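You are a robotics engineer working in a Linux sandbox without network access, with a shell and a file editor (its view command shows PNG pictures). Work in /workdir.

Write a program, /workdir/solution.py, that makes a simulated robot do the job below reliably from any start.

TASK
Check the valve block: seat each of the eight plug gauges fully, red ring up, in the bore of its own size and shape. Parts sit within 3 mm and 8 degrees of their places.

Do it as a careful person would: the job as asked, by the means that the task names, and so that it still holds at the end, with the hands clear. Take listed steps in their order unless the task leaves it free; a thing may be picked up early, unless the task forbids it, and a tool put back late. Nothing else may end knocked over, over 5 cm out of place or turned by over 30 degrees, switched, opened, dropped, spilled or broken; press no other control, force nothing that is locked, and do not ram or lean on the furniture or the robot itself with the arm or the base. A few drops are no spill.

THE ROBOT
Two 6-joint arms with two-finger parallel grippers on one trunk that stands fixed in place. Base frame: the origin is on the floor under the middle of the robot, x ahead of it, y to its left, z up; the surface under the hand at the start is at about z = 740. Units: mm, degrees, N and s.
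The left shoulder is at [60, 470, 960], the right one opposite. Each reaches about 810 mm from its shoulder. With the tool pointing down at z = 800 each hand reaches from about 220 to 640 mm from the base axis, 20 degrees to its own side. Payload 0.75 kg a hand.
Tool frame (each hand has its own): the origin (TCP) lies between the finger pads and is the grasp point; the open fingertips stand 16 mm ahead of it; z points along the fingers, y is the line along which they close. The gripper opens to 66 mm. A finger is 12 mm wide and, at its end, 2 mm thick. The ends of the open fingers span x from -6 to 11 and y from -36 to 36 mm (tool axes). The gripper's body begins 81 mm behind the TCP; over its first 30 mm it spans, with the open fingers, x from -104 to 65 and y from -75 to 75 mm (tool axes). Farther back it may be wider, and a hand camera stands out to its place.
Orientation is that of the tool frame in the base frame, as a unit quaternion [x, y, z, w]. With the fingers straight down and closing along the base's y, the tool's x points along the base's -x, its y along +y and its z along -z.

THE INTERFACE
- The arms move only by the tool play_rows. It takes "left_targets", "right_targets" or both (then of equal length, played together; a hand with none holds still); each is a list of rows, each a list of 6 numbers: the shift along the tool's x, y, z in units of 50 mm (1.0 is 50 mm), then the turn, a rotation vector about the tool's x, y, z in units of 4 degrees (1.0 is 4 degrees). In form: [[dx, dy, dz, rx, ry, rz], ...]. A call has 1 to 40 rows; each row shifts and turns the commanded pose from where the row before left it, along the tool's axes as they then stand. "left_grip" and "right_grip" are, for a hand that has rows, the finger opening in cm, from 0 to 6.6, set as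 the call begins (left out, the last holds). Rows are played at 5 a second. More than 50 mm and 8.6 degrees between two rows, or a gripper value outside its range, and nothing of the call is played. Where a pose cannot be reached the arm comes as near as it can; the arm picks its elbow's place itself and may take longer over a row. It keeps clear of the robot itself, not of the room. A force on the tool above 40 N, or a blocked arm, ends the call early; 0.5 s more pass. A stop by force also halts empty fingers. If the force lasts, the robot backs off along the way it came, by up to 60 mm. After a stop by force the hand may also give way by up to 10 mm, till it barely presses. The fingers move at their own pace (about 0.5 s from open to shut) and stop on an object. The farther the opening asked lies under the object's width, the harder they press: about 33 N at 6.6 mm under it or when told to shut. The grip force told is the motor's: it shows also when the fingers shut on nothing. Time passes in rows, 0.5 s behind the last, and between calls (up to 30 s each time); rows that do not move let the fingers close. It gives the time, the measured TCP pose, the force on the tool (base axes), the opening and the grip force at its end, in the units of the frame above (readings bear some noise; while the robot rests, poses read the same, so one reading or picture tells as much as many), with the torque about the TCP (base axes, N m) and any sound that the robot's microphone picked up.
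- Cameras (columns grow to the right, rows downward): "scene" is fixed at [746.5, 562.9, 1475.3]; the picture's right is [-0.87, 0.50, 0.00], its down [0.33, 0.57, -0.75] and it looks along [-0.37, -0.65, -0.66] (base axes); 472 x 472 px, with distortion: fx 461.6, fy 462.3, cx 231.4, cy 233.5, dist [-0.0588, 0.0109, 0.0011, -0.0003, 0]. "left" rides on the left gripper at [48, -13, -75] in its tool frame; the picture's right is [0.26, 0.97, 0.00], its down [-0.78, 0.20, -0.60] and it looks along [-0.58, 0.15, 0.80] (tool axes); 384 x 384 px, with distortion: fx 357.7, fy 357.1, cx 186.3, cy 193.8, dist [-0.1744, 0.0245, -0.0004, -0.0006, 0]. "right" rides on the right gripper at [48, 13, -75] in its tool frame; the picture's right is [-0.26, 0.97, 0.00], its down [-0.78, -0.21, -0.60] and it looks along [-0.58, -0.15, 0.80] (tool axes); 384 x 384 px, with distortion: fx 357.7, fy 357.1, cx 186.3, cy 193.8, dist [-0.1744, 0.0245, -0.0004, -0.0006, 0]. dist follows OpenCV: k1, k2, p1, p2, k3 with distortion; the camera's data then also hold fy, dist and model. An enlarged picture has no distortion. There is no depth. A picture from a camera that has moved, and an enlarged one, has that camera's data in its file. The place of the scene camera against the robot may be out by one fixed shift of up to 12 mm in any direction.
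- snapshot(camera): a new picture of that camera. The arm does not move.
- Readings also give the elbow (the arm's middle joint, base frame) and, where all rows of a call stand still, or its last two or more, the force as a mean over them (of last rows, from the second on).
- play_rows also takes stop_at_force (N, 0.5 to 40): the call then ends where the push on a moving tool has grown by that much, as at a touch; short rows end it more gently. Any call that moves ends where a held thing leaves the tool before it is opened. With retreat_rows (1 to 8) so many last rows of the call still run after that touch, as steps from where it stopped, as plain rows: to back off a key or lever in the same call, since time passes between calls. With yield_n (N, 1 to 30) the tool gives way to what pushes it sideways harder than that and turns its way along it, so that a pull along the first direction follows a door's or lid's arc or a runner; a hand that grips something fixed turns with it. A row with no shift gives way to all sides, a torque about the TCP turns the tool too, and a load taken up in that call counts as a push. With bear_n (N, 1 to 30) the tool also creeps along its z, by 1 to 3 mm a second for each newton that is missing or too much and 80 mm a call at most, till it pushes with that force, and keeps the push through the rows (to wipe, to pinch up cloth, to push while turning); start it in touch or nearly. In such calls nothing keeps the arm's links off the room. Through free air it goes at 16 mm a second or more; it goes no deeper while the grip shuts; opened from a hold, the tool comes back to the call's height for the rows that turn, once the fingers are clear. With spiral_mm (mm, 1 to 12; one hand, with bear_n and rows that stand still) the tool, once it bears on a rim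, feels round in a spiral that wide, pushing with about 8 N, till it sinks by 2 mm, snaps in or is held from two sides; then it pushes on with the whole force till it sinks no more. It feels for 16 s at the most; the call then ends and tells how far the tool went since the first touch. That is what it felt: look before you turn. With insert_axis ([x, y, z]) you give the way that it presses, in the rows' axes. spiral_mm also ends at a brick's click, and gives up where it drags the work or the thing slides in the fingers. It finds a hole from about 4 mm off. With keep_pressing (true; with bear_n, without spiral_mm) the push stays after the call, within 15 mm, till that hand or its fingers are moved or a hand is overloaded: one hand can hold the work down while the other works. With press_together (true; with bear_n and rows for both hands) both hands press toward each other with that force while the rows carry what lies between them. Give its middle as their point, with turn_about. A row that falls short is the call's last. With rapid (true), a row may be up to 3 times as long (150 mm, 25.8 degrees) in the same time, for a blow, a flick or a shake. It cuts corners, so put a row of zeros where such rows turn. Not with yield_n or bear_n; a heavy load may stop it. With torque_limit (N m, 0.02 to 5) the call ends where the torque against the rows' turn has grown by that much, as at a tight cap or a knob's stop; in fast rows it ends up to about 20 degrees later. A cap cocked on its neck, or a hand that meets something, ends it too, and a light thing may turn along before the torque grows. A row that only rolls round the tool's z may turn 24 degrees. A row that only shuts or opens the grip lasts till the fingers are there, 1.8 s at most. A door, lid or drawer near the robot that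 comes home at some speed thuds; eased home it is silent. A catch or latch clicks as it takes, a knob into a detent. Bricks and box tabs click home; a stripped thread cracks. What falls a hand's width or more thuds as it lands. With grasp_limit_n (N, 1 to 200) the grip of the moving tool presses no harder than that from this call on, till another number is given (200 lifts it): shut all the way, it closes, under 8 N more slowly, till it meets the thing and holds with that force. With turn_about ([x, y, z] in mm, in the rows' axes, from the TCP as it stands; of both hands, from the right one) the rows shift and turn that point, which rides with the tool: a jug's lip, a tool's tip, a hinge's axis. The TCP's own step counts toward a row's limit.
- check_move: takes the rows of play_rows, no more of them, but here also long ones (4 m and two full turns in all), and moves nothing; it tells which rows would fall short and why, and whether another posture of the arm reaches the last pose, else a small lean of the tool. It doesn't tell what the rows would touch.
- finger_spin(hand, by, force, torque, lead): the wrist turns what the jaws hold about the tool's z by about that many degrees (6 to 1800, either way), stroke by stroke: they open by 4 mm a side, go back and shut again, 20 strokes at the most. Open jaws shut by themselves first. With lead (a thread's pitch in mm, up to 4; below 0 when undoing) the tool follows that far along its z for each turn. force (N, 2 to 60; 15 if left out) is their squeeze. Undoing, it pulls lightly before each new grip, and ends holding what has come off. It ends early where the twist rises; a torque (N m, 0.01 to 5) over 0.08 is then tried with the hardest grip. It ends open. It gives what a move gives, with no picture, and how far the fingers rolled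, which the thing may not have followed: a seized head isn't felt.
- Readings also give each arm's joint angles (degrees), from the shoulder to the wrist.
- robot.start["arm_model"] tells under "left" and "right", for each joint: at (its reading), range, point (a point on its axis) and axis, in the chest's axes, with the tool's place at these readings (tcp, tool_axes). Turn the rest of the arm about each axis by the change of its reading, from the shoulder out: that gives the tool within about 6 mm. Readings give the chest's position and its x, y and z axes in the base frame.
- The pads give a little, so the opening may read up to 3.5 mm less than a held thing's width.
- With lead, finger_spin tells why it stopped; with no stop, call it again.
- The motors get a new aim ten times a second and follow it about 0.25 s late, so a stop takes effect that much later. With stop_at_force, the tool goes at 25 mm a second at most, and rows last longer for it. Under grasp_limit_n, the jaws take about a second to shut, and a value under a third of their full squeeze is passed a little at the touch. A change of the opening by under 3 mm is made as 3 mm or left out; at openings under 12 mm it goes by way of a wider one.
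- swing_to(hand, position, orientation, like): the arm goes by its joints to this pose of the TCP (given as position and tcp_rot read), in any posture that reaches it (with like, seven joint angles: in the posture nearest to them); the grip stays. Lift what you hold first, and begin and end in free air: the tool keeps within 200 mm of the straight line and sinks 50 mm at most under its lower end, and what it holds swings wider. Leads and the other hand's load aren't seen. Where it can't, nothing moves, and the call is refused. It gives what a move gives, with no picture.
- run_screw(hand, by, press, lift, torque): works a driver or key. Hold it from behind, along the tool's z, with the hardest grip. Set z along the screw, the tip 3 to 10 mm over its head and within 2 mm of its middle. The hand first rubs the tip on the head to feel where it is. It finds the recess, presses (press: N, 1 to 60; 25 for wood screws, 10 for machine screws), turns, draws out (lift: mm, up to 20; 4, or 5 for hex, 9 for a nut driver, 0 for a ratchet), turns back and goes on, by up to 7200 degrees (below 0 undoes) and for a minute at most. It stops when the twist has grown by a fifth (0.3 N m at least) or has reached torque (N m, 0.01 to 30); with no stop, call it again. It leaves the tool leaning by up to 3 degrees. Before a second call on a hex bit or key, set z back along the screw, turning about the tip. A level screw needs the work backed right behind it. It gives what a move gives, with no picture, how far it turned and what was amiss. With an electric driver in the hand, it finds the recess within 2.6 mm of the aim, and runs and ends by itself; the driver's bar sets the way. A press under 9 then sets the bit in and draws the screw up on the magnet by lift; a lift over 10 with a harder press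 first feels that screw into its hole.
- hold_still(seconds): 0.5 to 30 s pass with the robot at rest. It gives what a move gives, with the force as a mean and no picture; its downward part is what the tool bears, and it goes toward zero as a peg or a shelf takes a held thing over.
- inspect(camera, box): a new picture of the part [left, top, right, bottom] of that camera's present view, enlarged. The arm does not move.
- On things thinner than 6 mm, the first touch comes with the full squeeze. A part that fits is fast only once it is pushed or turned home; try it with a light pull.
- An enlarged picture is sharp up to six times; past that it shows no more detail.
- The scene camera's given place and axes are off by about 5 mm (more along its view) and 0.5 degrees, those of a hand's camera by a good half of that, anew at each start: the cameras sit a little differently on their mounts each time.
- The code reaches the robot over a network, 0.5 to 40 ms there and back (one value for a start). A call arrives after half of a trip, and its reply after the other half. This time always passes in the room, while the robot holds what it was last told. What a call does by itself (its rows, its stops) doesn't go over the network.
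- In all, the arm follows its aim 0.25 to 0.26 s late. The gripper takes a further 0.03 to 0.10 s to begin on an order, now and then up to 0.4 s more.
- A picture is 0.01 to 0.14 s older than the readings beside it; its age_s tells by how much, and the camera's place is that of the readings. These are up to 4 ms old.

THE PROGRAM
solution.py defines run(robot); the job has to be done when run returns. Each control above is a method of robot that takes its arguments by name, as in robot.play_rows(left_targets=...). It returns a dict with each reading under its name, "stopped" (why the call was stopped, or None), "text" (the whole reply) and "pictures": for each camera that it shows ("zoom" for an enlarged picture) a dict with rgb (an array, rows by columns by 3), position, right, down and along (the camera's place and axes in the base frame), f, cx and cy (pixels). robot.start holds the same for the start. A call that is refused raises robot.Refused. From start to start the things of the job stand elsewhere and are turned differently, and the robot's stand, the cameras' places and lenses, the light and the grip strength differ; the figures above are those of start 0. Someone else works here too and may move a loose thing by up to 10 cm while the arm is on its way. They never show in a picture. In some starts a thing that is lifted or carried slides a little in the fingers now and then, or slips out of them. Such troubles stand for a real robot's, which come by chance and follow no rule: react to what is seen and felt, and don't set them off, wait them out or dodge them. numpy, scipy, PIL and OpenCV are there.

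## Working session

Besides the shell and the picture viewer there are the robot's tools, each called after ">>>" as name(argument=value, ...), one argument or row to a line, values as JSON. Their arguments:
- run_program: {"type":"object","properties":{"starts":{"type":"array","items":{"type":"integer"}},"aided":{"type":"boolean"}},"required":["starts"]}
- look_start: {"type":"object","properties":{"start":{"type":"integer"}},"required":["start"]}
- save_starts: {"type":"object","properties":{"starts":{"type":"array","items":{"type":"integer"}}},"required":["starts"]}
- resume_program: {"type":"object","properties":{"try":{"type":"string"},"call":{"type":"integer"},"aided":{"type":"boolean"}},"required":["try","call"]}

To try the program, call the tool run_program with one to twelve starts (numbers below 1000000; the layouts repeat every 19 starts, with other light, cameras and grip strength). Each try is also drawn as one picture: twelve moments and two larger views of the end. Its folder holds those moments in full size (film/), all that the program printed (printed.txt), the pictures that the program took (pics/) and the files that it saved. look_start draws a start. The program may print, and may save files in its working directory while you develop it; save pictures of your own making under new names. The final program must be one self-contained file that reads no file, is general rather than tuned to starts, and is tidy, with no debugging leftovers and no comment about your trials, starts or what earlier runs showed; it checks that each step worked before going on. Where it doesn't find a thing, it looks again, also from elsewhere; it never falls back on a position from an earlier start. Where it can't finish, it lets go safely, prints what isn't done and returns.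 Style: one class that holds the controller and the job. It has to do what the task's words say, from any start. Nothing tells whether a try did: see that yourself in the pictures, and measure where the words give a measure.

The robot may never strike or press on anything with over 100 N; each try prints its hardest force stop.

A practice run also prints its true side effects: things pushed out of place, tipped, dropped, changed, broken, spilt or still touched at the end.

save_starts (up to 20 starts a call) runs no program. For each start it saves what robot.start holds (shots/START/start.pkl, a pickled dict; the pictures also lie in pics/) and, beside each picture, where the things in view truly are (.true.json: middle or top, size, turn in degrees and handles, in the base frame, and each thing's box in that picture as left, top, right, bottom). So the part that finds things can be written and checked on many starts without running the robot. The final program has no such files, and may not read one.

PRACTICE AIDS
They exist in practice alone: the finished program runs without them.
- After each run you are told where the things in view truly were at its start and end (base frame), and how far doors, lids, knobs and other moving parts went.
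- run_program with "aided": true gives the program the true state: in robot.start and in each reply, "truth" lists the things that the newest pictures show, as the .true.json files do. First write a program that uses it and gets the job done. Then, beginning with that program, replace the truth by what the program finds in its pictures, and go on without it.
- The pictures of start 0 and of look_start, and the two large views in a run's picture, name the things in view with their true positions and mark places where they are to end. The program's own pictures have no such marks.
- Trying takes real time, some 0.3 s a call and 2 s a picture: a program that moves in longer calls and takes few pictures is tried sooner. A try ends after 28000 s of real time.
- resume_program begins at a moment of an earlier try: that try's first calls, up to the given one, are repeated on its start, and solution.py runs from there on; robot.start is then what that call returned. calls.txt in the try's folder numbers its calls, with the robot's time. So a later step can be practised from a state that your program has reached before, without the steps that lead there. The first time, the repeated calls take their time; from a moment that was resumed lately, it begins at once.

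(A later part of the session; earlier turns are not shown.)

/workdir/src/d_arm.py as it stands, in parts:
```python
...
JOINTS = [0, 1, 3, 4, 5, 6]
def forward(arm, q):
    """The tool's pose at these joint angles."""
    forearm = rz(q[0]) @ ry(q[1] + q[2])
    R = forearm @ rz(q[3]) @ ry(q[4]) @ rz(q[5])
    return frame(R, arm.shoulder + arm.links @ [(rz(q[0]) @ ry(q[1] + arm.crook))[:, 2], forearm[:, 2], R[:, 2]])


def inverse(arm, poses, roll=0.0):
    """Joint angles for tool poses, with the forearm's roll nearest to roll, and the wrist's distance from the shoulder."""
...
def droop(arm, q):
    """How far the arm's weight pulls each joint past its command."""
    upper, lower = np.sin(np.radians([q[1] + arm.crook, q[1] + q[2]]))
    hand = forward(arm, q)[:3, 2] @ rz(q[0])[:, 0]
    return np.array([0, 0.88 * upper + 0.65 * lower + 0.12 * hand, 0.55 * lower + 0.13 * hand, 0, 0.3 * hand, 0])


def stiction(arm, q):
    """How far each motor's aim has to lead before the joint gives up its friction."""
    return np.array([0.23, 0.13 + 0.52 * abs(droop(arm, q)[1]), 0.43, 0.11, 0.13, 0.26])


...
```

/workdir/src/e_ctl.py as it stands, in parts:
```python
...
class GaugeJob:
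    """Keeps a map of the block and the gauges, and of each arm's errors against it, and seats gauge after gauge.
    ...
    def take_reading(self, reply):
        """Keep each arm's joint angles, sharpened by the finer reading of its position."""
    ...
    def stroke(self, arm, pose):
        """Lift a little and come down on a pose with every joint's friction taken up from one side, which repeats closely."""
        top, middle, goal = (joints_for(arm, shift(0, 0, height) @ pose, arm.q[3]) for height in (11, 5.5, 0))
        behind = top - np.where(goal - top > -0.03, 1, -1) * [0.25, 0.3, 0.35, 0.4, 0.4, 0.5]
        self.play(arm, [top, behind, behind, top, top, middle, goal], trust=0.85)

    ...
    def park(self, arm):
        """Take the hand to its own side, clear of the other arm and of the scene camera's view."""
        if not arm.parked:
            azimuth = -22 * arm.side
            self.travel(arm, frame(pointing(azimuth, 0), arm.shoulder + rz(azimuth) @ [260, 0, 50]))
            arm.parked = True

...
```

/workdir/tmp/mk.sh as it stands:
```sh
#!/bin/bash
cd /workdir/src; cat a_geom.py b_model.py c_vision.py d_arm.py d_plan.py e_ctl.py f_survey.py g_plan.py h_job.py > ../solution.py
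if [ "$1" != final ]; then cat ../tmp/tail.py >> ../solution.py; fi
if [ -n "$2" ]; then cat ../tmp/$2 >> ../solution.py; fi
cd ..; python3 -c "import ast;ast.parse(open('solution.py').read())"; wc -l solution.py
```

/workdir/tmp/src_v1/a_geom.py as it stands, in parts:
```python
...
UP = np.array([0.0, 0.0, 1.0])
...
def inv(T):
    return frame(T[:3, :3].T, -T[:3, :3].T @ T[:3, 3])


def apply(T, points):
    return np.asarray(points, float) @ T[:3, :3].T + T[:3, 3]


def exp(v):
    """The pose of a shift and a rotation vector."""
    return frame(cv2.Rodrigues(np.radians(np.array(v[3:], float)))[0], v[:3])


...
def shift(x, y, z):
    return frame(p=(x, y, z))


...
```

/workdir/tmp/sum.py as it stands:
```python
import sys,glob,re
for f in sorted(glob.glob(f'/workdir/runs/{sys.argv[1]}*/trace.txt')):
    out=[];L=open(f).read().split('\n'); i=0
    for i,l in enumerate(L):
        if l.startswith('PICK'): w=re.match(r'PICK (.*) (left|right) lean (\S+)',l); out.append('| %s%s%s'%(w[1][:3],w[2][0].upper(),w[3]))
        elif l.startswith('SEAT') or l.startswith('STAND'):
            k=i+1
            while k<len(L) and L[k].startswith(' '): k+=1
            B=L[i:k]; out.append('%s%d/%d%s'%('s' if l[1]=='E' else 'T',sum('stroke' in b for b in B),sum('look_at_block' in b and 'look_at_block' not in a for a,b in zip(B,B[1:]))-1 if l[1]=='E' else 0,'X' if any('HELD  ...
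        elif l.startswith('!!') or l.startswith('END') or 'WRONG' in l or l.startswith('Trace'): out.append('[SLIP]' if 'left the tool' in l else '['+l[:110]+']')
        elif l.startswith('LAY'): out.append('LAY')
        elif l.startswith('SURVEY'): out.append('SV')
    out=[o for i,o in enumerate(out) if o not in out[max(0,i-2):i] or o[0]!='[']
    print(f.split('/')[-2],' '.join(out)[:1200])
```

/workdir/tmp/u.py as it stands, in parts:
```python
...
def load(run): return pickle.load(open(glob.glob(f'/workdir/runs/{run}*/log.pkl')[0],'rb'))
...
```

>>> run_program(
  starts=[1,10,13,14,16,17],
  aided=true,
)

```text
start 1: the program ran to its end; ended at 396 s after 399 calls; force stops 1, the hardest at 40 N; side effects: none; picture: runs/026_start1/film.png
truly, at the start (base frame, mm): square plug gauge middle [324.0, 149.0, 781.0], turned 176.0 degrees; small round plug gauge middle [363.0, -57.0, 781.0], turned -34.0 degrees; triangle plug gauge middle [522.0, 135.0, 781.0], turned -133.0 degrees; large round plug gauge middle [308.0, -77.0, 781.0], turned 4.0 degrees; medium round plug gauge middle [325.0, -230.0, 781.0], turned -98.0 degrees; flat plug gauge middle [632.0, -201.0, 781.0], turned -19.0 degrees; hexagon plug gauge middle [588.0, -128.0, 781.0], turned -162.0 degrees; half round plug gauge middle [323.0, -134.0, 781.0], turned 18.0 degrees; valve block middle [448.0, -112.0, 753.0], turned -90.0 degrees; gauge holder middle [458.0, -267.0, 748.0], turned -90.0 degrees; gauge holder middle [458.0, 43.0, 748.0], turned -90.0 degrees; brown mailer right inner wall middle [390.0, 270.0, 741.0], turned to 0.0 degrees (shut 90.0, open 0.0); brown mailer right wall top middle [390.0, 297.0, 741.0], turned to 0.0 degrees (shut 90.0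, open 0.0); brown mailer right front ear middle [314.0, 330.0, 741.0], turned to -0.0 degrees (shut 90.0, open 0.0); brown mailer right outer wall middle [390.0, 325.0, 741.0], turned to -0.0 degrees (shut 90.0, open 0.0); gauge block case middle [553.0, 228.0, 752.0], turned -4.0 degrees
truly, at the end (base frame, mm): square plug gauge middle [471.0, -181.0, 789.0], turned -150.0 degrees; small round plug gauge middle [425.0, -135.0, 789.0], turned 63.0 degrees; triangle plug gauge middle [471.0, -43.0, 789.0], turned -171.0 degrees; large round plug gauge middle [425.0, -43.0, 789.0], turned -11.0 degrees; medium round plug gauge middle [471.0, -135.0, 789.0], turned -88.0 degrees; flat plug gauge middle [583.0, -216.0, 752.0], turned -90.0 degrees; hexagon plug gauge middle [425.0, -181.0, 789.0], turned -130.0 degrees; half round plug gauge middle [471.0, -89.0, 789.0], turned 55.0 degrees; brown mailer front wall middle [313.0, 438.0, 741.0], turned to 0.0 degrees (shut 90.0, open 0.0); brown mailer middle [390.0, 438.0, 741.0], turned -90.0 degrees; brown mailer back wall middle [467.0, 438.0, 741.0], turned to -0.0 degrees (shut 90.0, open 0.0); brown mailer right front ear middle [314.0, 330.0, 741.0], turned to -0.0 degrees (shut 90.0, open 0.0); brown mailer right outer wall middle [390.0, 325.0, 741.0], turned to -0.0 degrees (shut 90.0, open 0.0); brown mailer lid middle [542.0, 438.0, 741.0], turned to -0.0 degrees (shut 90.0, open 0.0); brown mailer right wall top middle [390.0, 297.0, 741.0], turned to 0.0 degrees (shut 90.0, open 0.0); brown mailer right back ear middle [466.0, 330.0, 741.0], turned to 0.0 degrees (shut 90.0, open 0.0)
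truly, parts that move: brown mailer right inner wall turns from 90 (shut) to 0 (open) degrees: 0 at the start, 0 to 0 on the way, 0 at the end; brown mailer right wall top turns from 90 (shut) to 0 (open) degrees: 0 at the start, 0 to 0 on the way, 0 at the end; brown mailer right front ear turns from 90 (shut) to 0 (open) degrees: -0 at the start, -0 to -0 on the way, -0 at the end; brown mailer right outer wall turns from 90 (shut) to 0 (open) degrees: -0 at the start, -0 to -0 on the way, -0 at the end; brown mailer front wall turns from 90 (shut) to 0 (open) degrees: 0 at the start, 0 to 0 on the way, 0 at the end; brown mailer back wall turns from 90 (shut) to 0 (open) degrees: -0 at the start, -0 to -0 on the way, -0 at the end; brown mailer lid turns from 90 (shut) to 0 (open) degrees: -0 at the start, -0 to -0 on the way, -0 at the end; brown mailer right back ear turns from 90 (shut) to 0 (open) degrees: 0 at the start, 0 to 0 on the way, 0 at the end
Looking again: the right arm was stopped: stopped in row 6 (right hand): the held thing left the tool; the commanded pose is now the measured one
Looking again: the gauge has left the fingers
Looking again: the right arm was stopped: stopped in row 8 (right hand): the force on the tool passed its limit at 40 N (the readings are from after the stop); the commanded pose is now the measured one
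Not seated: flat
END t=394 c=399 pictures 231 cpu 28

start 10: the program ran to its end; ended at 500 s after 480 calls; force stops 0; side effects: none; picture: runs/026_start10/film.png
truly, at the start (base frame, mm): square plug gauge middle [464.0, 103.0, 781.0], turned 14.0 degrees; small round plug gauge middle [298.0, -111.0, 781.0], turned 150.0 degrees; triangle plug gauge middle [564.0, -160.0, 781.0], turned -151.0 degrees; large round plug gauge middle [308.0, -5.0, 781.0], turned -23.0 degrees; medium round plug gauge middle [395.0, -315.0, 781.0], turned 163.0 degrees; flat plug gauge middle [531.0, -75.0, 781.0], turned 76.0 degrees; hexagon plug gauge middle [346.0, -146.0, 781.0], turned 76.0 degrees; half round plug gauge middle [633.0, -289.0, 781.0], turned -164.0 degrees; gauge holder middle [458.0, -267.0, 748.0], turned -90.0 degrees; gauge holder middle [458.0, 43.0, 748.0], turned -90.0 degrees; valve block middle [448.0, -112.0, 753.0], turned -90.0 degrees; brown mailer right inner wall middle [390.0, 270.0, 741.0], turned to 0.0 degrees (shut 90.0, open 0.0); brown mailer right wall top middle [390.0, 297.0, 741.0], turned to 0.0 degrees (shut 90.0, open 0.0); brown mailer right front ear middle [314.0, 330.0, 741.0], turned to -0.0 degrees (shut 90.0, open 0.0); brown mailer right outer wall middle [390.0, 325.0, 741.0], turned to -0.0 degrees (shut 90.0, open 0.0)
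truly, at the end (base frame, mm): square plug gauge middle [471.0, -181.0, 789.0], turned 30.0 degrees; small round plug gauge middle [425.0, -135.0, 789.0], turned 125.0 degrees; triangle plug gauge middle [471.0, -43.0, 789.0], turned -170.0 degrees; large round plug gauge middle [425.0, -43.0, 789.0], turned -21.0 degrees; medium round plug gauge middle [471.0, -135.0, 789.0], turned -179.0 degrees; flat plug gauge middle [425.0, -89.0, 789.0], turned 145.0 degrees; hexagon plug gauge middle [425.0, -181.0, 789.0], turned 170.0 degrees; half round plug gauge middle [471.0, -89.0, 789.0], turned 55.0 degrees; brown mailer front wall middle [313.0, 438.0, 741.0], turned to 0.0 degrees (shut 90.0, open 0.0); brown mailer middle [390.0, 438.0, 741.0], turned -90.0 degrees; brown mailer back wall middle [467.0, 438.0, 741.0], turned to -0.0 degrees (shut 90.0, open 0.0); brown mailer right front ear middle [314.0, 330.0, 741.0], turned to -0.0 degrees (shut 90.0, open 0.0); brown mailer right outer wall middle [390.0, 325.0, 741.0], turned to -0.0 degrees (shut 90.0, open 0.0); brown mailer lid middle [542.0, 438.0, 741.0], turned to -0.0 degrees (shut 90.0, open 0.0); brown mailer right wall top middle [390.0, 297.0, 741.0], turned to 0.0 degrees (shut 90.0, open 0.0); brown mailer right back ear middle [466.0, 330.0, 741.0], turned to 0.0 degrees (shut 90.0, open 0.0)
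truly, parts that move: brown mailer right inner wall turns from 90 (shut) to 0 (open) degrees: 0 at the start, 0 to 0 on the way, 0 at the end; brown mailer right wall top turns from 90 (shut) to 0 (open) degrees: 0 at the start, 0 to 0 on the way, 0 at the end; brown mailer right front ear turns from 90 (shut) to 0 (open) degrees: -0 at the start, -0 to -0 on the way, -0 at the end; brown mailer right outer wall turns from 90 (shut) to 0 (open) degrees: -0 at the start, -0 to -0 on the way, -0 at the end; brown mailer front wall turns from 90 (shut) to 0 (open) degrees: 0 at the start, 0 to 0 on the way, 0 at the end; brown mailer back wall turns from 90 (shut) to 0 (open) degrees: -0 at the start, -0 to -0 on the way, -0 at the end; brown mailer lid turns from 90 (shut) to 0 (open) degrees: -0 at the start, -0 to -0 on the way, -0 at the end; brown mailer right back ear turns from 90 (shut) to 0 (open) degrees: 0 at the start, 0 to 0 on the way, 0 at the end
All eight gauges are seated.
END t=500 c=480 pictures 257 cpu 32

start 13: the program ran to its end; ended at 409 s after 382 calls; force stops 0; side effects: none; picture: runs/026_start13/film.png
truly, at the start (base frame, mm): square plug gauge middle [559.0, 232.0, 781.0], turned 133.0 degrees; small round plug gauge middle [359.0, -81.0, 781.0], turned 8.0 degrees; triangle plug gauge middle [341.0, -24.0, 781.0], turned 95.0 degrees; large round plug gauge middle [621.0, -152.0, 781.0], turned -97.0 degrees; medium round plug gauge middle [614.0, -214.0, 781.0], turned -46.0 degrees; flat plug gauge middle [614.0, -103.0, 781.0], turned 136.0 degrees; hexagon plug gauge middle [398.0, -236.0, 781.0], turned -103.0 degrees; half round plug gauge middle [298.0, -210.0, 781.0], turned -100.0 degrees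; gauge holder middle [458.0, -167.0, 748.0], turned -90.0 degrees; gauge holder middle [458.0, 143.0, 748.0], turned -90.0 degrees; valve block middle [448.0, -12.0, 753.0], turned -90.0 degrees; brown mailer right inner wall middle [390.0, 370.0, 741.0], turned to 0.0 degrees (shut 90.0, open 0.0); brown mailer right wall top middle [390.0, 397.0, 741.0], turned to 0.0 degrees (shut 90.0, open 0.0); gauge block case middle [553.0, 328.0, 752.0], turned -4.0 degrees; brown mailer right outer wall middle [390.0, 425.0, 741.0], turned to -0.0 degrees (shut 90.0, open 0.0); brown mailer right front ear middle [314.0, 430.0, 741.0], turned to -0.0 degrees (shut 90.0, open 0.0)
truly, at the end (base frame, mm): square plug gauge middle [471.0, -81.0, 789.0], turned 30.0 degrees; small round plug gauge middle [425.0, -35.0, 789.0], turned 7.0 degrees; triangle plug gauge middle [471.0, 57.0, 789.0], turned 70.0 degrees; large round plug gauge middle [425.0, 57.0, 789.0], turned -87.0 degrees; medium round plug gauge middle [471.0, -35.0, 789.0], turned -26.0 degrees; flat plug gauge middle [425.0, 11.0, 789.0], turned 145.0 degrees; hexagon plug gauge middle [425.0, -81.0, 789.0], turned 50.0 degrees; half round plug gauge middle [471.0, 11.0, 789.0], turned 55.0 degrees; brown mailer front wall middle [313.0, 538.0, 741.0], turned to 0.0 degrees (shut 90.0, open 0.0); brown mailer middle [390.0, 538.0, 741.0], turned -90.0 degrees; brown mailer right front ear middle [314.0, 430.0, 741.0], turned to -0.0 degrees (shut 90.0, open 0.0); brown mailer right outer wall middle [390.0, 425.0, 741.0], turned to -0.0 degrees (shut 90.0, open 0.0); brown mailer right wall top middle [390.0, 397.0, 741.0], turned to 0.0 degrees (shut 90.0, open 0.0); brown mailer right back ear middle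 [466.0, 430.0, 741.0], turned to 0.0 degrees (shut 90.0, open 0.0); brown mailer right inner wall middle [390.0, 370.0, 741.0], turned to 0.0 degrees (shut 90.0, open 0.0); brown mailer lid middle [542.0, 538.0, 741.0], turned to -0.0 degrees (shut 90.0, open 0.0)
truly, parts that move: brown mailer right inner wall turns from 90 (shut) to 0 (open) degrees: 0 at the start, 0 to 0 on the way, 0 at the end; brown mailer right wall top turns from 90 (shut) to 0 (open) degrees: 0 at the start, 0 to 0 on the way, 0 at the end; brown mailer right outer wall turns from 90 (shut) to 0 (open) degrees: -0 at the start, -0 to -0 on the way, -0 at the end; brown mailer right front ear turns from 90 (shut) to 0 (open) degrees: -0 at the start, -0 to -0 on the way, -0 at the end; brown mailer front wall turns from 90 (shut) to 0 (open) degrees: 0 at the start, 0 to 0 on the way, 0 at the end; brown mailer right back ear turns from 90 (shut) to 0 (open) degrees: 0 at the start, 0 to 0 on the way, 0 at the end; brown mailer lid turns from 90 (shut) to 0 (open) degrees: -0 at the start, -0 to -0 on the way, -0 at the end; brown mailer right lid wing turns from 90 (shut) to 0 (open) degrees: 0 at the start, 0 to 0 on the way, 0 at the end
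All eight gauges are seated.
END t=409 c=382 pictures 206 cpu 27

start 14: the program ran to its end; ended at 556 s after 478 calls; force stops 0; side effects: none; picture: runs/026_start14/film.png
truly, at the start (base frame, mm): square plug gauge middle [281.0, -90.0, 781.0], turned 97.0 degrees; small round plug gauge middle [348.0, 234.0, 781.0], turned -174.0 degrees; triangle plug gauge middle [610.0, 130.0, 781.0], turned 39.0 degrees; large round plug gauge middle [489.0, -13.0, 781.0], turned -174.0 degrees; medium round plug gauge middle [281.0, 16.0, 781.0], turned 41.0 degrees; flat plug gauge middle [618.0, -65.0, 781.0], turned -161.0 degrees; hexagon plug gauge middle [269.0, -226.0, 781.0], turned -147.0 degrees; half round plug gauge middle [561.0, 47.0, 781.0], turned 60.0 degrees; gauge holder middle [408.0, 143.0, 748.0], turned -90.0 degrees; valve block middle [398.0, -12.0, 753.0], turned -90.0 degrees; gauge holder middle [408.0, -167.0, 748.0], turned -90.0 degrees; brown mailer right inner wall middle [340.0, 370.0, 741.0], turned to 0.0 degrees (shut 90.0, open 0.0); gauge block case middle [503.0, 328.0, 752.0], turned -4.0 degrees; brown mailer right wall top middle [340.0, 397.0, 741.0], turned to 0.0 degrees (shut 90.0, open 0.0); brown mailer right outer wall middle [340.0, 425.0, 741.0], turned to -0.0 degrees (shut 90.0, open 0.0)
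truly, at the end (base frame, mm): square plug gauge middle [421.0, -81.0, 789.0], turned 120.0 degrees; small round plug gauge middle [375.0, -35.0, 789.0], turned 170.0 degrees; triangle plug gauge middle [421.0, 57.0, 789.0], turned -50.0 degrees; large round plug gauge middle [375.0, 57.0, 789.0], turned -152.0 degrees; medium round plug gauge middle [421.0, -35.0, 789.0], turned 29.0 degrees; flat plug gauge middle [375.0, 11.0, 789.0], turned 145.0 degrees; hexagon plug gauge middle [375.0, -81.0, 789.0], turned -11.0 degrees; half round plug gauge middle [421.0, 11.0, 789.0], turned 55.0 degrees; brown mailer front wall middle [263.0, 538.0, 741.0], turned to 0.0 degrees (shut 90.0, open 0.0); brown mailer middle [340.0, 538.0, 741.0], turned -90.0 degrees; brown mailer left front ear middle [264.0, 646.0, 741.0], turned to -0.0 degrees (shut 90.0, open 0.0); brown mailer left outer wall middle [340.0, 651.0, 741.0], turned to -0.0 degrees (shut 90.0, open 0.0); brown mailer right front ear middle [264.0, 430.0, 741.0], turned to -0.0 degrees (shut 90.0, open 0.0); brown mailer back wall middle [417.0, 538.0, 741.0], turned to -0.0 degrees (shut 90.0, open 0.0); brown mailer right outer wall middle [340.0, 425.0, 741.0], turned to -0.0 degrees (shut 90.0, open 0.0); brown mailer left wall top middle [340.0, 679.0, 741.0], turned to 0.0 degrees (shut 90.0, open 0.0)
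truly, parts that move: brown mailer right inner wall turns from 90 (shut) to 0 (open) degrees: 0 at the start, 0 to 0 on the way, 0 at the end; brown mailer right wall top turns from 90 (shut) to 0 (open) degrees: 0 at the start, 0 to 0 on the way, 0 at the end; brown mailer right outer wall turns from 90 (shut) to 0 (open) degrees: -0 at the start, -0 to -0 on the way, -0 at the end; brown mailer front wall turns from 90 (shut) to 0 (open) degrees: 0 at the start, 0 to 0 on the way, 0 at the end; brown mailer left front ear turns from 90 (shut) to 0 (open) degrees: -0 at the start, -0 to -0 on the way, -0 at the end; brown mailer left outer wall turns from 90 (shut) to 0 (open) degrees: -0 at the start, -0 to -0 on the way, -0 at the end; brown mailer back wall turns from 90 (shut) to 0 (open) degrees: -0 at the start, -0 to -0 on the way, -0 at the end; brown mailer left wall top turns from 90 (shut) to 0 (open) degrees: 0 at the start, 0 to 0 on the way, 0 at the end
Looking again: the hand doesn't get to the gauge
All eight gauges are seated.
END t=556 c=478 pictures 246 cpu 31

start 16: the program ran to its end; ended at 2729 s after 2897 calls; force stops 0; side effects: none; picture: runs/026_start16/film.png
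truly, at the start (base frame, mm): square plug gauge middle [286.0, 273.0, 781.0], turned -125.0 degrees; small round plug gauge middle [533.0, 346.0, 781.0], turned -65.0 degrees; triangle plug gauge middle [598.0, 91.0, 781.0], turned -58.0 degrees; large round plug gauge middle [530.0, 147.0, 781.0], turned 25.0 degrees; medium round plug gauge middle [367.0, -124.0, 781.0], turned 117.0 degrees; flat plug gauge middle [330.0, 53.0, 781.0], turned -134.0 degrees; hexagon plug gauge middle [644.0, 179.0, 781.0], turned -79.0 degrees; half round plug gauge middle [626.0, 31.0, 781.0], turned 62.0 degrees; gauge holder middle [458.0, -67.0, 748.0], turned -90.0 degrees; valve block middle [448.0, 88.0, 753.0], turned -90.0 degrees; gauge holder middle [458.0, 243.0, 748.0], turned -90.0 degrees; brown mailer right inner wall middle [390.0, 470.0, 741.0], turned to 0.0 degrees (shut 90.0, open 0.0); gauge block case middle [553.0, 428.0, 752.0], turned -4.0 degrees; brown mailer right wall top middle [390.0, 497.0, 741.0], turned to 0.0 degrees (shut 90.0, open 0.0); brown mailer right outer wall middle [390.0, 525.0, 741.0], turned to -0.0 degrees (shut 90.0, open 0.0); brown mailer right back ear middle [466.0, 530.0, 741.0], turned to 0.0 degrees (shut 90.0, open 0.0)
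truly, at the end (base frame, mm): square plug gauge middle [471.0, 19.0, 789.0], turned -150.0 degrees; small round plug gauge middle [425.0, 65.0, 789.0], turned -113.0 degrees; triangle plug gauge middle [471.0, 157.0, 789.0], turned -170.0 degrees; large round plug gauge middle [425.0, 157.0, 789.0], turned 19.0 degrees; medium round plug gauge middle [471.0, 65.0, 789.0], turned 141.0 degrees; flat plug gauge middle [425.0, 111.0, 789.0], turned 145.0 degrees; hexagon plug gauge middle [425.0, 19.0, 789.0], turned -70.0 degrees; half round plug gauge middle [471.0, 111.0, 789.0], turned 55.0 degrees; brown mailer right front ear middle [314.0, 530.0, 741.0], turned to -0.0 degrees (shut 90.0, open 0.0); brown mailer front wall middle [313.0, 638.0, 741.0], turned to 0.0 degrees (shut 90.0, open 0.0); brown mailer right outer wall middle [390.0, 525.0, 741.0], turned to -0.0 degrees (shut 90.0, open 0.0); brown mailer middle [390.0, 638.0, 741.0], turned -90.0 degrees; brown mailer right wall top middle [390.0, 497.0, 741.0], turned to 0.0 degrees (shut 90.0, open 0.0); brown mailer right inner wall middle [390.0, 470.0, 741.0], turned to 0.0 degrees (shut 90.0, open 0.0); brown mailer left front ear middle [314.0, 746.0, 741.0], turned to -0.0 degrees (shut 90.0, open 0.0); brown mailer right back ear middle [466.0, 530.0, 741.0], turned to 0.0 degrees (shut 90.0, open 0.0)
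truly, parts that move: brown mailer right inner wall turns from 90 (shut) to 0 (open) degrees: 0 at the start, 0 to 0 on the way, 0 at the end; brown mailer right wall top turns from 90 (shut) to 0 (open) degrees: 0 at the start, 0 to 0 on the way, 0 at the end; brown mailer right outer wall turns from 90 (shut) to 0 (open) degrees: -0 at the start, -0 to -0 on the way, -0 at the end; brown mailer right back ear turns from 90 (shut) to 0 (open) degrees: 0 at the start, 0 to 0 on the way, 0 at the end; brown mailer right front ear turns from 90 (shut) to 0 (open) degrees: -0 at the start, -0 to -0 on the way, -0 at the end; brown mailer front wall turns from 90 (shut) to 0 (open) degrees: 0 at the start, 0 to 0 on the way, 0 at the end; brown mailer left front ear turns from 90 (shut) to 0 (open) degrees: -0 at the start, -0 to -0 on the way, -0 at the end; brown mailer right lid wing turns from 90 (shut) to 0 (open) degrees: 0 at the start, 0 to 0 on the way, 0 at the end
ooking again: the block doesn't show
Looking again: the block doesn't show
Looking again: the block doesn't show
Looking again: the block doesn't show
Looking again: the block doesn't show
Looking again: the block doesn't show
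Looking again: the block doesn't show
Looking again: the block doesn't show
Looking again: the block doesn't show
Looking again: the block doesn't show
Looking again: the block doesn't show
Looking again: the block doesn't show
Looking again: the block doesn't show
Looking again: the block doesn't show
Looking again: the block doesn't show
Looking again: the block doesn't show
Looking again: the block doesn't show
Looking again: the block doesn't show
Looking again: the block doesn't show
Looking again: the block doesn't show
Looking again: the block doesn't show
Looking again: the block doesn't show
Looking again: the block doesn't show
Looking again: the block doesn't show
Looking again: the block doesn't show
Looking again: the block doesn't show
Looking again: the block doesn't show
Looking again: the block doesn't show
Looking again: the block doesn't show
Looking again: the block doesn't show
Looking again: the block doesn't show
Looking again: the block doesn't show
Looking again: the block doesn't show
Looking again: the block doesn't show
Looking again: the block doesn't show
Looking again: the block doesn't show
Looking again: the block doesn't show
Looking again: the block doesn't show
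Looking again: the block doesn't show
Looking again: the block doesn't show
Looking again: the block doesn't show
Looking again: the block doesn't show
Looking again: the block doesn't show
Looking again: the block doesn't show
Looking again: the block doesn't show
Looking again: the block doesn't show
Looking again: the block doesn't show
Looking again: the block doesn't show
Looking again: the block doesn't show
Looking again: the block doesn't show
Looking again: the block doesn't show
Looking again: the block doesn't show
Looking again: the block doesn't show
Looking again: the block doesn't show
Looking again: the block doesn't show
Looking again: the block doesn't show
Looking again: the block doesn't show
Looking again: the block doesn't show
Looking again: the block doesn't show
Looking again: the block doesn't show
Looking again: the block doesn't show
Looking again: the block doesn't show
Looking again: the block doesn't show
Looking again: the block doesn't show
All eight gauges are seated.
END t=2729 c=2897 pictures 1973 cpu 572

start 17: the program ran to its end; ended at 440 s after 442 calls; force stops 0; side effects: none; picture: runs/026_start17/film.png
truly, at the start (base frame, mm): square plug gauge middle [389.0, -207.0, 781.0], turned -71.0 degrees; small round plug gauge middle [694.0, -130.0, 781.0], turned -159.0 degrees; triangle plug gauge middle [666.0, -181.0, 781.0], turned 152.0 degrees; large round plug gauge middle [368.0, -81.0, 781.0], turned 76.0 degrees; medium round plug gauge middle [368.0, -133.0, 781.0], turned -89.0 degrees; flat plug gauge middle [610.0, -184.0, 781.0], turned 146.0 degrees; hexagon plug gauge middle [415.0, -44.0, 781.0], turned -14.0 degrees; half round plug gauge middle [611.0, -123.0, 781.0],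 turned -178.0 degrees; gauge holder middle [508.0, -267.0, 748.0], turned -90.0 degrees; gauge holder middle [508.0, 43.0, 748.0], turned -90.0 degrees; valve block middle [498.0, -112.0, 753.0], turned -90.0 degrees; brown mailer right inner wall middle [440.0, 270.0, 741.0], turned to 0.0 degrees (shut 90.0, open 0.0); brown mailer right wall top middle [440.0, 297.0, 741.0], turned to 0.0 degrees (shut 90.0, open 0.0); gauge block case middle [603.0, 228.0, 752.0], turned -4.0 degrees; brown mailer right back ear middle [516.0, 330.0, 741.0], turned to 0.0 degrees (shut 90.0, open 0.0)
truly, at the end (base frame, mm): square plug gauge middle [521.0, -181.0, 789.0], turned -60.0 degrees; small round plug gauge middle [475.0, -135.0, 789.0], turned -131.0 degrees; triangle plug gauge middle [521.0, -43.0, 789.0], turned -170.0 degrees; large round plug gauge middle [475.0, -43.0, 789.0], turned 85.0 degrees; medium round plug gauge middle [521.0, -135.0, 789.0], turned -102.0 degrees; flat plug gauge middle [475.0, -89.0, 789.0], turned 145.0 degrees; hexagon plug gauge middle [475.0, -181.0, 789.0], turned -10.0 degrees; half round plug gauge middle [521.0, -89.0, 789.0], turned 54.0 degrees; brown mailer right wall top middle [440.0, 297.0, 741.0], turned to 0.0 degrees (shut 90.0, open 0.0); brown mailer right back ear middle [516.0, 330.0, 741.0], turned to 0.0 degrees (shut 90.0, open 0.0); brown mailer lid middle [592.0, 438.0, 741.0], turned to -0.0 degrees (shut 90.0, open 0.0); brown mailer right inner wall middle [440.0, 270.0, 741.0], turned to 0.0 degrees (shut 90.0, open 0.0)
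truly, parts that move: brown mailer right inner wall turns from 90 (shut) to 0 (open) degrees: 0 at the start, 0 to 0 on the way, 0 at the end; brown mailer right wall top turns from 90 (shut) to 0 (open) degrees: 0 at the start, 0 to 0 on the way, 0 at the end; brown mailer right back ear turns from 90 (shut) to 0 (open) degrees: 0 at the start, 0 to 0 on the way, 0 at the end; brown mailer lid turns from 90 (shut) to 0 (open) degrees: -0 at the start, -0 to -0 on the way, -0 at the end; brown mailer right lid wing turns from 90 (shut) to 0 (open) degrees: 0 at the start, 0 to 0 on the way, 0 at the end; brown mailer front wall turns from 90 (shut) to 0 (open) degrees: 0 at the start, 0 to 0 on the way, 0 at the end; brown mailer right front ear turns from 90 (shut) to 0 (open) degrees: -0 at the start, -0 to -0 on the way, -0 at the end; brown mailer left outer wall turns from 90 (shut) to 0 (open) degrees: -0 at the start, -0 to -0 on the way, -0 at the end
All eight gauges are seated.
END t=440 c=442 pictures 234 cpu 30
```

```bash
cd /workdir; python3 tmp/sum.py 026
```

```text
026_start1 SV | triL30 s2/1 | halR15 s6/2 | flaR25 [SLIP] [!! play the gauge has left the fingers] SV [  G None [ 588.  -228.8  746.8] tilt 90 margin 0.00 truth WRONG flat [ 0.5 -5.5 -5.2] yaw -4 tilt 90] | medR5 s2/1 | smaR0 s7/2 | larR15 s3/1 | squR30 s5/2 | hexR25 s11/3 | NonR65 [!! play the right arm was stopped: stopped in row 8 (right hand): the force on the tool passed its limit at 40] SV [  G None [ 587.9 -228.2  747.1] tilt 90 margin 0.00 truth WRONG flat [ 0.5 -4.8 -4.9] yaw -90 tilt 90] SV [  G None [ 587.9 -227.9  747.4] tilt 90 margin 0.00 truth WRONG flat [ 0.5 -4.4 -4.6] yaw -90 tilt 90] [END t=394 c=399 pictures 231 cpu 28]
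026_start10 SV | triR20 s19/5 | flaR25 s3/2 | halR25 T3/0 | halR15 s2/1 | smaR0 s5/1 | hexR0 s3/2 | larR20 s12/4 | medR5 s5/1 | squL25 T2/0 | squR0 s5/1 SV [END t=500 c=480 pictures 257 cpu 32]
026_start13 SV | halR25 s5/2 | medR25 s9/2 | larR30 s3/1 | flaR30 s5/1 | smaR20 s5/2 | squL10 T2/0 | squR15 s2/1 | hexR10 s5/1 | triL20 s4/1 SV [END t=409 c=382 pictures 206 cpu 27]
026_start14 SV | halL25 s5/1 | medR20 s5/1 | squR10 s5/1 | smaL20 s9/2 | hexR10 s7/2 | larL25 [!! pick the hand doesn't get to the gauge] SV | triL25 s8/2 | flaR45 T2/0 | flaL15 s13/3 | larR25 s13/3 SV [END t=556 c=478 pictures 246 cpu 31]
026_start16 SV | squL25 s20/6X s16/5 | medL30 s9/3 | triL25 [!! pick the hand doesn't get to the gauge] SV | flaL0 s4/1 | hexL25 s10/3 | larL20 s13/4 | smaL20 s2/1 | halR58 T2/0 | halL10 s5/1 | triL30 s21/6 SV [!! survey the block doesn't show] SV SV SV SV SV SV SV SV SV SV SV SV SV SV SV SV SV SV SV SV SV SV SV SV SV SV SV SV SV SV SV SV SV SV SV SV SV SV SV SV SV SV SV SV SV SV SV SV SV SV SV SV SV SV SV SV SV SV SV SV SV SV SV SV SV SV SV SV SV SV SV SV SV SV SV SV SV SV [END t=2729 c=2897 pictures 1973 cpu 572]
026_start17 SV | triR30 s16/5 | halR30 T2/0 | halR20 s5/2 | medR15 s7/2 | flaR25 s8/2 | squR10 s3/1 | hexR15 s2/1 | larR20 s2/1 | smaR52 T2/0 | smaR20 s5/1 SV [END t=440 c=442 pictures 234 cpu 30]
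```

```bash
cd /workdir/tmp; cat > a2.py <<'E'
import pickle,glob,sys,numpy as np
np.set_printoptions(precision=2,suppress=True,linewidth=200)
for f in sorted(glob.glob(f'../runs/{sys.argv[1]}*/str.pkl')):
    S=pickle.load(open(f,'rb'))
    for name in('left','right'):
        E=np.array([s[4]-s[3][-1] for p,s in zip(S,S[1:]) if s[2]==.85 and p[2]==.85 and s[0]==p[0]+1 and s[1]==name])
        if len(E)>3: print(f.split('/')[-2],name,len(E),'mean',E.mean(0),'rms',np.sqrt((E**2).mean(0)))
E
python3 a2.py 026; python3 - <<'E'
import pickle,numpy as np
np.set_printoptions(precision=2,suppress=True,linewidth=200)
S=pickle.load(open('/workdir/runs/026_start16/str.pkl','rb'))
for s in S[:42]:
    print(s[0],s[1][0],s[2],'err',s[4]-s[3][-1],'move',s[3][-1]-s[3][0],'tip',None if s[7] is None else s[7][:3].round(1))
print(S[5][4])
E
```

```text
026_start1 right 20 mean [ 0.01  0.02 -0.09 -0.01  0.19 -0.  ] rms [0.14 0.2  0.22 0.4  0.39 0.49]
026_start10 right 30 mean [-0.03  0.04 -0.1   0.05  0.09 -0.09] rms [0.13 0.17 0.34 0.28 0.3  0.35]
026_start13 right 17 mean [ 0.    0.05 -0.04 -0.03  0.03  0.03] rms [0.1  0.19 0.25 0.19 0.21 0.2 ]
026_start14 left 27 mean [ 0.01 -0.01 -0.   -0.01  0.05 -0.  ] rms [0.19 0.21 0.42 0.2  0.36 0.37]
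026_start14 right 21 mean [ 0.03 -0.02  0.05 -0.08 -0.03  0.1 ] rms [0.12 0.29 0.5  0.18 0.45 0.35]
026_start16 left 66 mean [-0.    0.01  0.02 -0.01 -0.06  0.01] rms [0.13 0.27 0.47 0.23 0.3  0.32]
026_start17 right 28 mean [ 0.01 -0.03  0.05 -0.02 -0.05 -0.01] rms [0.1  0.16 0.3  0.18 0.31 0.2 ]
43 l 0.85 err [ 0.35  0.17  0.01 -3.7  -0.22  4.07] move [ 0.    2.65  0.36  2.79 -3.01 -2.8 ] tip None
53 l None err [ 0.07 -0.16  0.12  0.28  0.03 -0.15] move [ 0.08  2.1   3.33 -0.82 -5.33  1.51] tip [ 0.5  1.7 24.8]
54 l 0.85 err [ 0.15  0.01  0.64 -0.57 -0.59  0.65] move [ 0.    0.87  0.58 -0.3  -1.41  0.46] tip [-0.9  0.7  4. ]
60 l 0.85 err [ 0.14 -0.11 -0.23 -0.2   0.36 -0.11] move [ 0.    0.89  0.54 -0.31 -1.39  0.46] tip [0.5 0.3 4.8]
61 l 0.85 err [-0.15  0.11  0.01  0.21 -0.12 -0.11] move [ 0.    0.89  0.54 -0.31 -1.39  0.46] tip [-0.4 -0.7  1.3]
62 l 0.85 err [-0.06 -0.22  0.71  0.01  0.1  -0.01] move [ 0.    0.89  0.54 -0.31 -1.39  0.46] tip [-4.   1.4  0.4]
63 l 0.85 err [ 0.    0.19 -0.57  0.1   0.01 -0.11] move [ 0.    0.89  0.54 -0.31 -1.39  0.46] tip [ 2.6 -1.1  4. ]
64 l 0 err [ 0.06 -0.35 -0.18 -0.22  0.    0.02] move [ 0.    0.51  0.25 -0.18 -0.73  0.25] tip [ 4.7 -2.4 -0. ]
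66 l 0 err [ 0.02  0.04 -0.1  -0.21  0.08  0.21] move [ 0.   -0.29 -0.16  0.11  0.44 -0.15] tip [ 4.7 -3.1  7.2]
70 l 0.85 err [ 0.11  0.3  -0.48 -0.02  0.21  0.05] move [ 0.    0.89  0.54 -0.31 -1.4   0.46] tip [1.4 0.3 2. ]
71 l 0.85 err [ 0.1  -0.51  1.1  -0.52 -1.02  0.65] move [ 0.    0.89  0.54 -0.31 -1.4   0.46] tip [-0.3  0.4  2.6]
72 l 0 err [ 0.04 -0.2  -0.24  0.03  0.31 -0.04] move [ 0.    0.33  0.15 -0.12 -0.47  0.17] tip [ 0.6  0.2 -1.7]
74 l 0 err [-0.02  0.34 -1.12  0.92  1.   -0.91] move [ 0.   -0.37 -0.2   0.14  0.55 -0.2 ] tip [2.4 1.5 8.6]
79 l 0.85 err [-0.    0.12 -0.6   0.56  0.59 -0.55] move [ 0.    0.89  0.54 -0.32 -1.39  0.47] tip [2.2 0.9 3.9]
80 l 0.85 err [-0.17  0.09 -0.07 -0.04  0.03  0.05] move [ 0.    0.89  0.54 -0.32 -1.39  0.47] tip [ 0.1 -1.6  1.9]
81 l 0.85 err [ 0.11  0.05 -0.19 -0.06 -0.08  0.05] move [ 0.    0.89  0.54 -0.32 -1.39  0.47] tip [3.  0.2 3.3]
82 l 0.85 err [-0.16  0.06 -0.03 -0.16  0.08  0.05] move [ 0.    0.89  0.54 -0.32 -1.39  0.47] tip [-0.3 -1.8  2.1]
83 l 0 err [ 0.04 -0.41  0.   -0.18  0.07 -0.01] move [ 0.    0.3   0.14 -0.11 -0.43  0.15] tip [ 0.5 -2.6 -0.6]
85 l 0 err [ 0.07  0.16 -0.37  0.36  0.44 -0.26] move [ 0.   -0.32 -0.18  0.12  0.48 -0.17] tip [ 0.5 -0.4  6.9]
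89 l 0.85 err [ 0.09 -0.03 -0.12  0.11  0.18  0.09] move [ 0.    0.92  0.52 -0.36 -1.38  0.52] tip [0.7 2.2 3.3]
90 l 0.85 err [-0.06 -0.2   0.45 -0.   -0.21 -0.21] move [ 0.    0.92  0.52 -0.36 -1.38  0.52] tip [-1.5  1.3  2.1]
91 l 0.85 err [ 0.17  0.19 -0.04 -0.19 -0.14  0.29] move [ 0.    0.92  0.52 -0.36 -1.38  0.52] tip [1.  2.1 1. ]
92 l 0.85 err [ 0.18 -0.26  0.24 -0.09  0.14  0.19] move [ 0.    0.92  0.52 -0.36 -1.38  0.52] tip [-0.2  3.   3.7]
93 l 0 err [-0.07 -0.18 -0.32 -0.22  0.12 -0.22] move [ 0.    0.51  0.23 -0.2  -0.71  0.28] tip [ 0.8  0.5 -1.1]
95 l 0 err [ 0.02  0.54 -0.8   0.41  0.04 -0.4 ] move [ 0.   -0.35 -0.18  0.14  0.51 -0.2 ] tip [4.  0.2 6. ]
100 l 0.85 err [-0.1  -0.1   0.09  0.27 -0.17  0.08] move [ 0.    0.92  0.51 -0.37 -1.38  0.52] tip [-0.7 -0.1  3.1]
101 l 0 err [ 0.04 -0.22 -0.28  0.29  0.33 -0.39] move [ 0.    0.47  0.21 -0.19 -0.66  0.26] tip [ 0.7  0.3 -1.5]
103 l 0 err [-0.   -0.07  0.15 -0.19 -0.1  -0.  ] move [ 0.   -0.36 -0.19  0.14  0.53 -0.2 ] tip [ 0.2 -0.1  7.1]
107 l 0.85 err [-0.11  0.04 -0.07  0.06  0.07 -0.39] move [ 0.    0.92  0.52 -0.37 -1.38  0.52] tip [-0.7 -2.1  2.4]
108 l 0.85 err [-0.19 -0.09  0.31 -0.04 -0.33 -0.09] move [ 0.    0.92  0.52 -0.37 -1.38  0.52] tip [-1.3 -2.7  2. ]
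109 l 0.85 err [ 0.25  0.03 -0.12 -0.03  0.23  0.11] move [ 0.    0.92  0.52 -0.37 -1.38  0.52] tip [1.  1.1 2.6]
110 l 0.85 err [-0.29  0.46 -0.62 -0.04 -0.14  0.01] move [ 0.    0.92  0.52 -0.37 -1.38  0.52] tip [ 0.9 -5.2  1.6]
111 l 0 err [ 0.1  -0.39 -0.11 -0.27  0.11  0.08] move [ 0.    0.29  0.13 -0.11 -0.4   0.16] tip [ 2.5 -5.9 -0.1]
113 l 0 err [ 0.04 -0.19 -0.17  0.36  0.44 -0.35] move [ 0.   -0.3  -0.16  0.13  0.44 -0.18] tip [ 2.8 -4.8  9.4]
122 l None err [ 0.17  0.13  0.13 -0.4  -0.16  0.51] move [ 0.32  2.46  2.94 -1.32 -5.09  2.16] tip [ 0.2  0.7 22.2]
123 l 0.85 err [ 0.15  0.07 -0.19 -0.05  0.19 -0.09] move [ 0.    0.89  0.55 -0.36 -1.4   0.52] tip [0.8 1.  7.2]
128 l 0.85 err [-0.06  0.17 -0.32 -0.    0.12  0.01] move [ 0.    0.92  0.51 -0.37 -1.38  0.53] tip [ 0.5 -1.1  2.6]
129 l 0.85 err [ 0.13 -0.21  0.49  0.02 -0.16  0.31] move [ 0.    0.92  0.51 -0.37 -1.38  0.53] tip [-0.6  2.2  1.9]
130 l 0.85 err [ 0.12 -0.44  0.82 -0.28 -0.36  0.11] move [ 0.    0.92  0.51 -0.37 -1.38  0.53] tip [-1.5  1.5  2.7]
131 l 0.85 err [-0.05 -0.11 -0.    0.2   0.05 -0.19] move [ 0.    0.92  0.51 -0.37 -1.38  0.53] tip [0.1 0.  3.5]
132 l 0 err [ 0.01 -0.25 -0.23  0.2   0.32 -0.11] move [-0.    0.5   0.22 -0.2  -0.69  0.27] tip [ 1.   0.1 -1.5]
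134 l 0 err [ 0.04  0.4  -0.63 -0.18  0.25  0.01] move [ 0.   -0.36 -0.19  0.15  0.53 -0.2 ] tip [ 2.2 -1.   6.4]
[-43.63  45.23  66.28 -15.31  48.77  38.4 ]
```

```bash
cd /workdir/tmp; grep -l swing_to *.py ../runs/*/solution.py 2>/dev/null | head; wc -l exp*.py; tail -40 exp5.py | cut -c1-200; ls ../runs | tr '\n' ' '
```

```text
exp3.py
exp4.py
exp5.py
../runs/019_start15/solution.py
../runs/020_start15/solution.py
../runs/021_start15/solution.py
../runs/022_start15/solution.py
../runs/022_start7/solution.py
   90 exp1.py
   30 exp2.py
   29 exp3.py
   29 exp4.py
   23 exp5.py
  201 total
def run(robot):
    j=J[0]=GaugeJob(robot); D=[]; rng=np.random.default_rng(0)
    for arm in j.arms:
        j.park(j.arms[arm.side<0]); C=None; h=arm.name
        def go(path,zeros=1):
            nonlocal C
            rows=[]
            for q in path: T=forward(arm,q); rows.append((log(inv(C)@T)/[50,50,50,4,4,4]).tolist()); C=T
            j.take_reading(robot.play_rows(**{h+'_targets':rows+[[0.]*6]*zeros}))
        n=0
        while n<22:
            A=rng.uniform(15,65)*arm.side; rad=rng.uniform(300,730); P=frame(pointing(A+rng.normal()*12,rng.uniform(0,55))@rz(rng.uniform(-100,100)*(n%2)),arm.shoulder+rz(A)@[rad,0,0]); P[2,3]=rng.uni
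            c,q0=strain(arm,P[None]); q0=q0[0]
            if c[0]>2.5: continue
            n+=1; C=forward(arm,q0)
            try: j.take_reading(robot.swing_to(hand=h,position=C[:3,3].tolist(),orientation=Rotation.from_matrix(C[:3,:3]).as_quat().tolist()))
            except robot.Refused as e: print(e); continue
            R=[]
            for s in([1,1,1,1,1,1],[-1,-1,-1,-1,-1,-1],[1,1,-1,1,-1,1],[-1,-1,1,-1,1,-1]):
                d=np.array(s)*[1.2,2.2,1.5,1.5,1.5,1.5]; go([q0-d/2,q0-d,q0-d,q0-d/2,q0]); R.append(arm.q-q0)
            D.append((h,q0,np.array(R)))
        arm.aim=arm.q; arm.parked=False
    pickle.dump((D,vars(arm)),open('log.pkl','wb'))
002_start0 003_start7 004_start0 005_start11 005_start15 005_start7 006_start12 006_start15 007_start15 008_start0 008_start15 008_start7 009_start15 010_start15 011_start15 012_start15 013_start2 014_start2 015_start2 016_start2 017_start15 018_start15 019_start15 020_start15 021_start15 022_start15 022_start7 023_start15 023_start5 023_start7 024_start1 025_start1 025_start3 025_start4 025_start6 025_start8 025_start9 026_start1 026_start10 026_start13 026_start14 026_start16 026_start17 
```

```bash
cd /workdir/tmp; cat exp3.py exp4.py | cut -c1-260; cat ../runs/019_start15/printed.txt | head -20 | cut -c1-200; cat ../runs/020_start15/printed.txt | head -30 | cut -c1-200
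```

```text
def run(robot):
    j=J[0]=GaugeJob(robot); arm=j.arms[0]; D=[]
    j.park(j.arms[1])
    q0=np.array([-47.1,38.5,60.3,-2.3,58.6,-0.8]); C=forward(arm,q0)
    r=robot.swing_to(hand='left',position=C[:3,3].tolist(),orientation=Rotation.from_matrix(C[:3,:3]).as_quat().tolist()); j.take_reading(r)
    def rec(tag,qc,path):
        r=j.reading; D.append((tag,qc.copy(),arm.q.copy(),np.r_[r['left_force'],r['left_wrist_torque']],r['t'],np.array(path)))
    def go(tag,path,zeros=2):
        nonlocal C
        rows=[]
        for q in path:
            T=forward(arm,q); rows.append((log(inv(C)@T)/[50,50,50,4,4,4]).tolist()); C=T
        j.take_reading(robot.play_rows(left_targets=rows+[[0.]*6]*zeros)); rec(tag,path[-1],path); pickle.dump((D,vars(arm)),open('log.pkl','wb'))
    rec('swing',q0,[q0])
    for k in range(3): go('still',[q0])
    for k in range(6):
        e=np.eye(6)[k]; st=[.07,.15,.1,.08,.08,.1][k]
        for n in list(range(1,11))+list(range(9,-11,-1))+list(range(-9,1)): go('ramp%d'%k,[q0+e*st*n])
    rng=np.random.default_rng(0)
    for k in range(40):
        go('rand',[q0+rng.uniform(-1,1,size=6)*1.2]); 
        if k%4==0: go('still',[D[-1][1]])
    for k in range(12):
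        q=q0+rng.uniform(-1,1,size=6)*.9; go('rand',[q])
        go('dith',[q+PLAY*a*(-1)**i for i,a in enumerate(np.linspace(2.2,.5,10)) for _ in(0,1)]+[q])
    for k in range(12):
        q=q0+rng.uniform(-1,1,size=6)*.9; go('rand',[q])
        go('dith2',[q+PLAY*a*(-1)**i for i,a in enumerate(np.linspace(2.6,.5,24))]+[q])

def run(robot):
    j=J[0]=GaugeJob(robot); arm=j.arms[0]; D=[]; rng=np.random.default_rng(0)
    j.park(j.arms[1])
    for name,rad,lean in(('far',610,20),('near',500,5)):
        A=-47; P=frame(pointing(A,lean),arm.shoulder+rz(A)@[rad,0,0]); P[2,3]=875; C=P.copy()
        j.take_reading(robot.swing_to(hand='left',position=C[:3,3].tolist(),orientation=Rotation.from_matrix(C[:3,:3]).as_quat().tolist()))
        tip=apply(inv(P),P[:3,3]-68*UP)
        def go(path,zeros=1):
            nonlocal C
            rows=[]
            for T in path: rows.append((log(inv(C)@T)/[50,50,50,4,4,4]).tolist()); C=T
            j.take_reading(robot.play_rows(left_targets=rows+[[0.]*6]*zeros))
        def line(T,off,n): return [shift(*rz(A)@np.array(off)*f)@T for f in np.linspace(1,0,n+1)]
        def dith(T,amps,rep):
            q=inverse(arm,T)[0]; return [forward(arm,q+PLAY*a*(-1)**i) for i,a in enumerate(amps) for _ in range(rep)]+[T]
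        up=lambda T,o:[shift(*rz(A)@np.array(o))@T]*2
        S={'v1.5':lambda T:up(T,(0,8,14))+line(T,(0,0,14),9),'v3.5':lambda T:up(T,(0,8,14))+line(T,(0,0,14),4),'v14':lambda T:up(T,(0,8,14))+line(T,(0,0,14),1),
           'v30':lambda T:up(T,(0,8,30))+line(T,(0,0,30),1),
           'out4':lambda T:up(T,(-10,8,14))+line(T,(-10,8,14),4),'out1':lambda T:up(T,(-10,8,14))+line(T,(-10,8,14),1),
           'in4':lambda T:up(T,(10,8,14))+line(T,(10,8,14),4),'in1':lambda T:up(T,(10,8,14))+line(T,(10,8,14),1),
           'pitch1':lambda T:[shift(*rz(A)@[0,8,14])@T@shift(*tip)@frame(ry(3))@shift(*-tip)]*3+[T],
           'pitch-1':lambda T:[shift(*rz(A)@[0,8,14])@T@shift(*tip)@frame(ry(-3))@shift(*-tip)]*3+[T],
           'd2':lambda T:up(T,(0,8,14))+dith(T,np.linspace(1.6,.8,6),2),'d1':lambda T:up(T,(0,8,14))+dith(T,np.linspace(2.2,1,12),1)}
        for k,f in S.items():
            E=[]
            for n in range(14):
                T=shift(*rng.uniform(-2,2,3))@P@exp([0,0,0,*rng.uniform(-.3,.3,3)]); go(f(T)); U=forward(arm,arm.q)
                E.append(np.r_[(apply(U,tip)-apply(T,tip))@rz(A),log(inv(T)@U)[3:],arm.q-inverse(arm,T)[0]])
            E=np.array(E); np.set_printoptions(precision=2); print(name,k.ljust(7),'mean',E.mean(0)[:6].round(1),'sd',E.std(0)[:6],E.std(0)[6:])
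Traceback (most recent call last):
  File "solution.py", line 1323, in run
    go('rand',[q0+rng.normal(size=6)*1.2]);
    ~~^^^^^^^^^^^^^^^^^^^^^^^^^^^^^^^^^^^^
  File "solution.py", line 1315, in go
    j.take_reading(robot.play_rows(left_targets=rows+[[0.]*6]*zeros)); rec(tag,path[-1],path)
                   ~~~~~~~~~~~~~~~^^^^^^^^^^^^^^^^^^^^^^^^^^^^^^^^^^
Refused: row 1 steps farther than a row can; nothing moved
```

```bash
cd /workdir/tmp; cat > exp6.py <<'E'
def run(robot):
    j=J[0]=GaugeJob(robot); arm=j.arms[0]; rng=np.random.default_rng(0)
    j.park(j.arms[1]); np.set_printoptions(precision=2)
    def sw(q,like=True):
        C=forward(arm,q); L=np.zeros(7); L[JOINTS]=q*arm.signs
        j.take_reading(robot.swing_to(hand='left',position=C[:3,3].tolist(),orientation=Rotation.from_matrix(C[:3,:3]).as_quat().tolist(),**(dict(like=L.tolist()) if like else {})))
    for q0 in ([-43.63,45.23,66.28,-15.31,48.77,38.4],[-50,25,95,3,50,-20]):
        P=forward(arm,np.array(q0)); P[2,3]=880; tip=apply(inv(P),P[:3,3]-68*UP)
        sw(inverse(arm,P)[0])
        for mode in('like','plain','like1','rows'):
            E=[]; t0=j.reading['t']
            for n in range(10):
                T=shift(*rng.uniform(-2,2,3))@P@exp([0,0,0,*rng.uniform(-.3,.3,3)])
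                goal,top=inverse(arm,T)[0],inverse(arm,shift(0,0,11)@T)[0]; s=np.where(goal-top>-.03,1,-1); lead=s*stiction(arm,goal)
                cmd=lambda q:q-droop(arm,q)
                if mode=='rows': j.stroke(arm,T)
                elif mode=='like1': sw(cmd(top-lead-s*.4)); sw(cmd(goal+lead))
                else:
                    sw(cmd(top-lead-s*.4),mode=='like'); sw(cmd(top+lead),mode=='like'); sw(cmd(goal+lead),mode=='like')
                if mode!='rows': arm.aim=goal+lead
                U=forward(arm,arm.q); E.append(np.r_[apply(U,tip)-apply(T,tip),arm.q-goal])
            E=np.array(E); print(mode,'t %.1f'%((j.reading['t']-t0)/10),'mean',E.mean(0),'sd',E.std(0))
    print(j.reading['text'][:300])
E
cd ..; tmp/mk.sh dev exp6.py
```

```text
1451 solution.py
```

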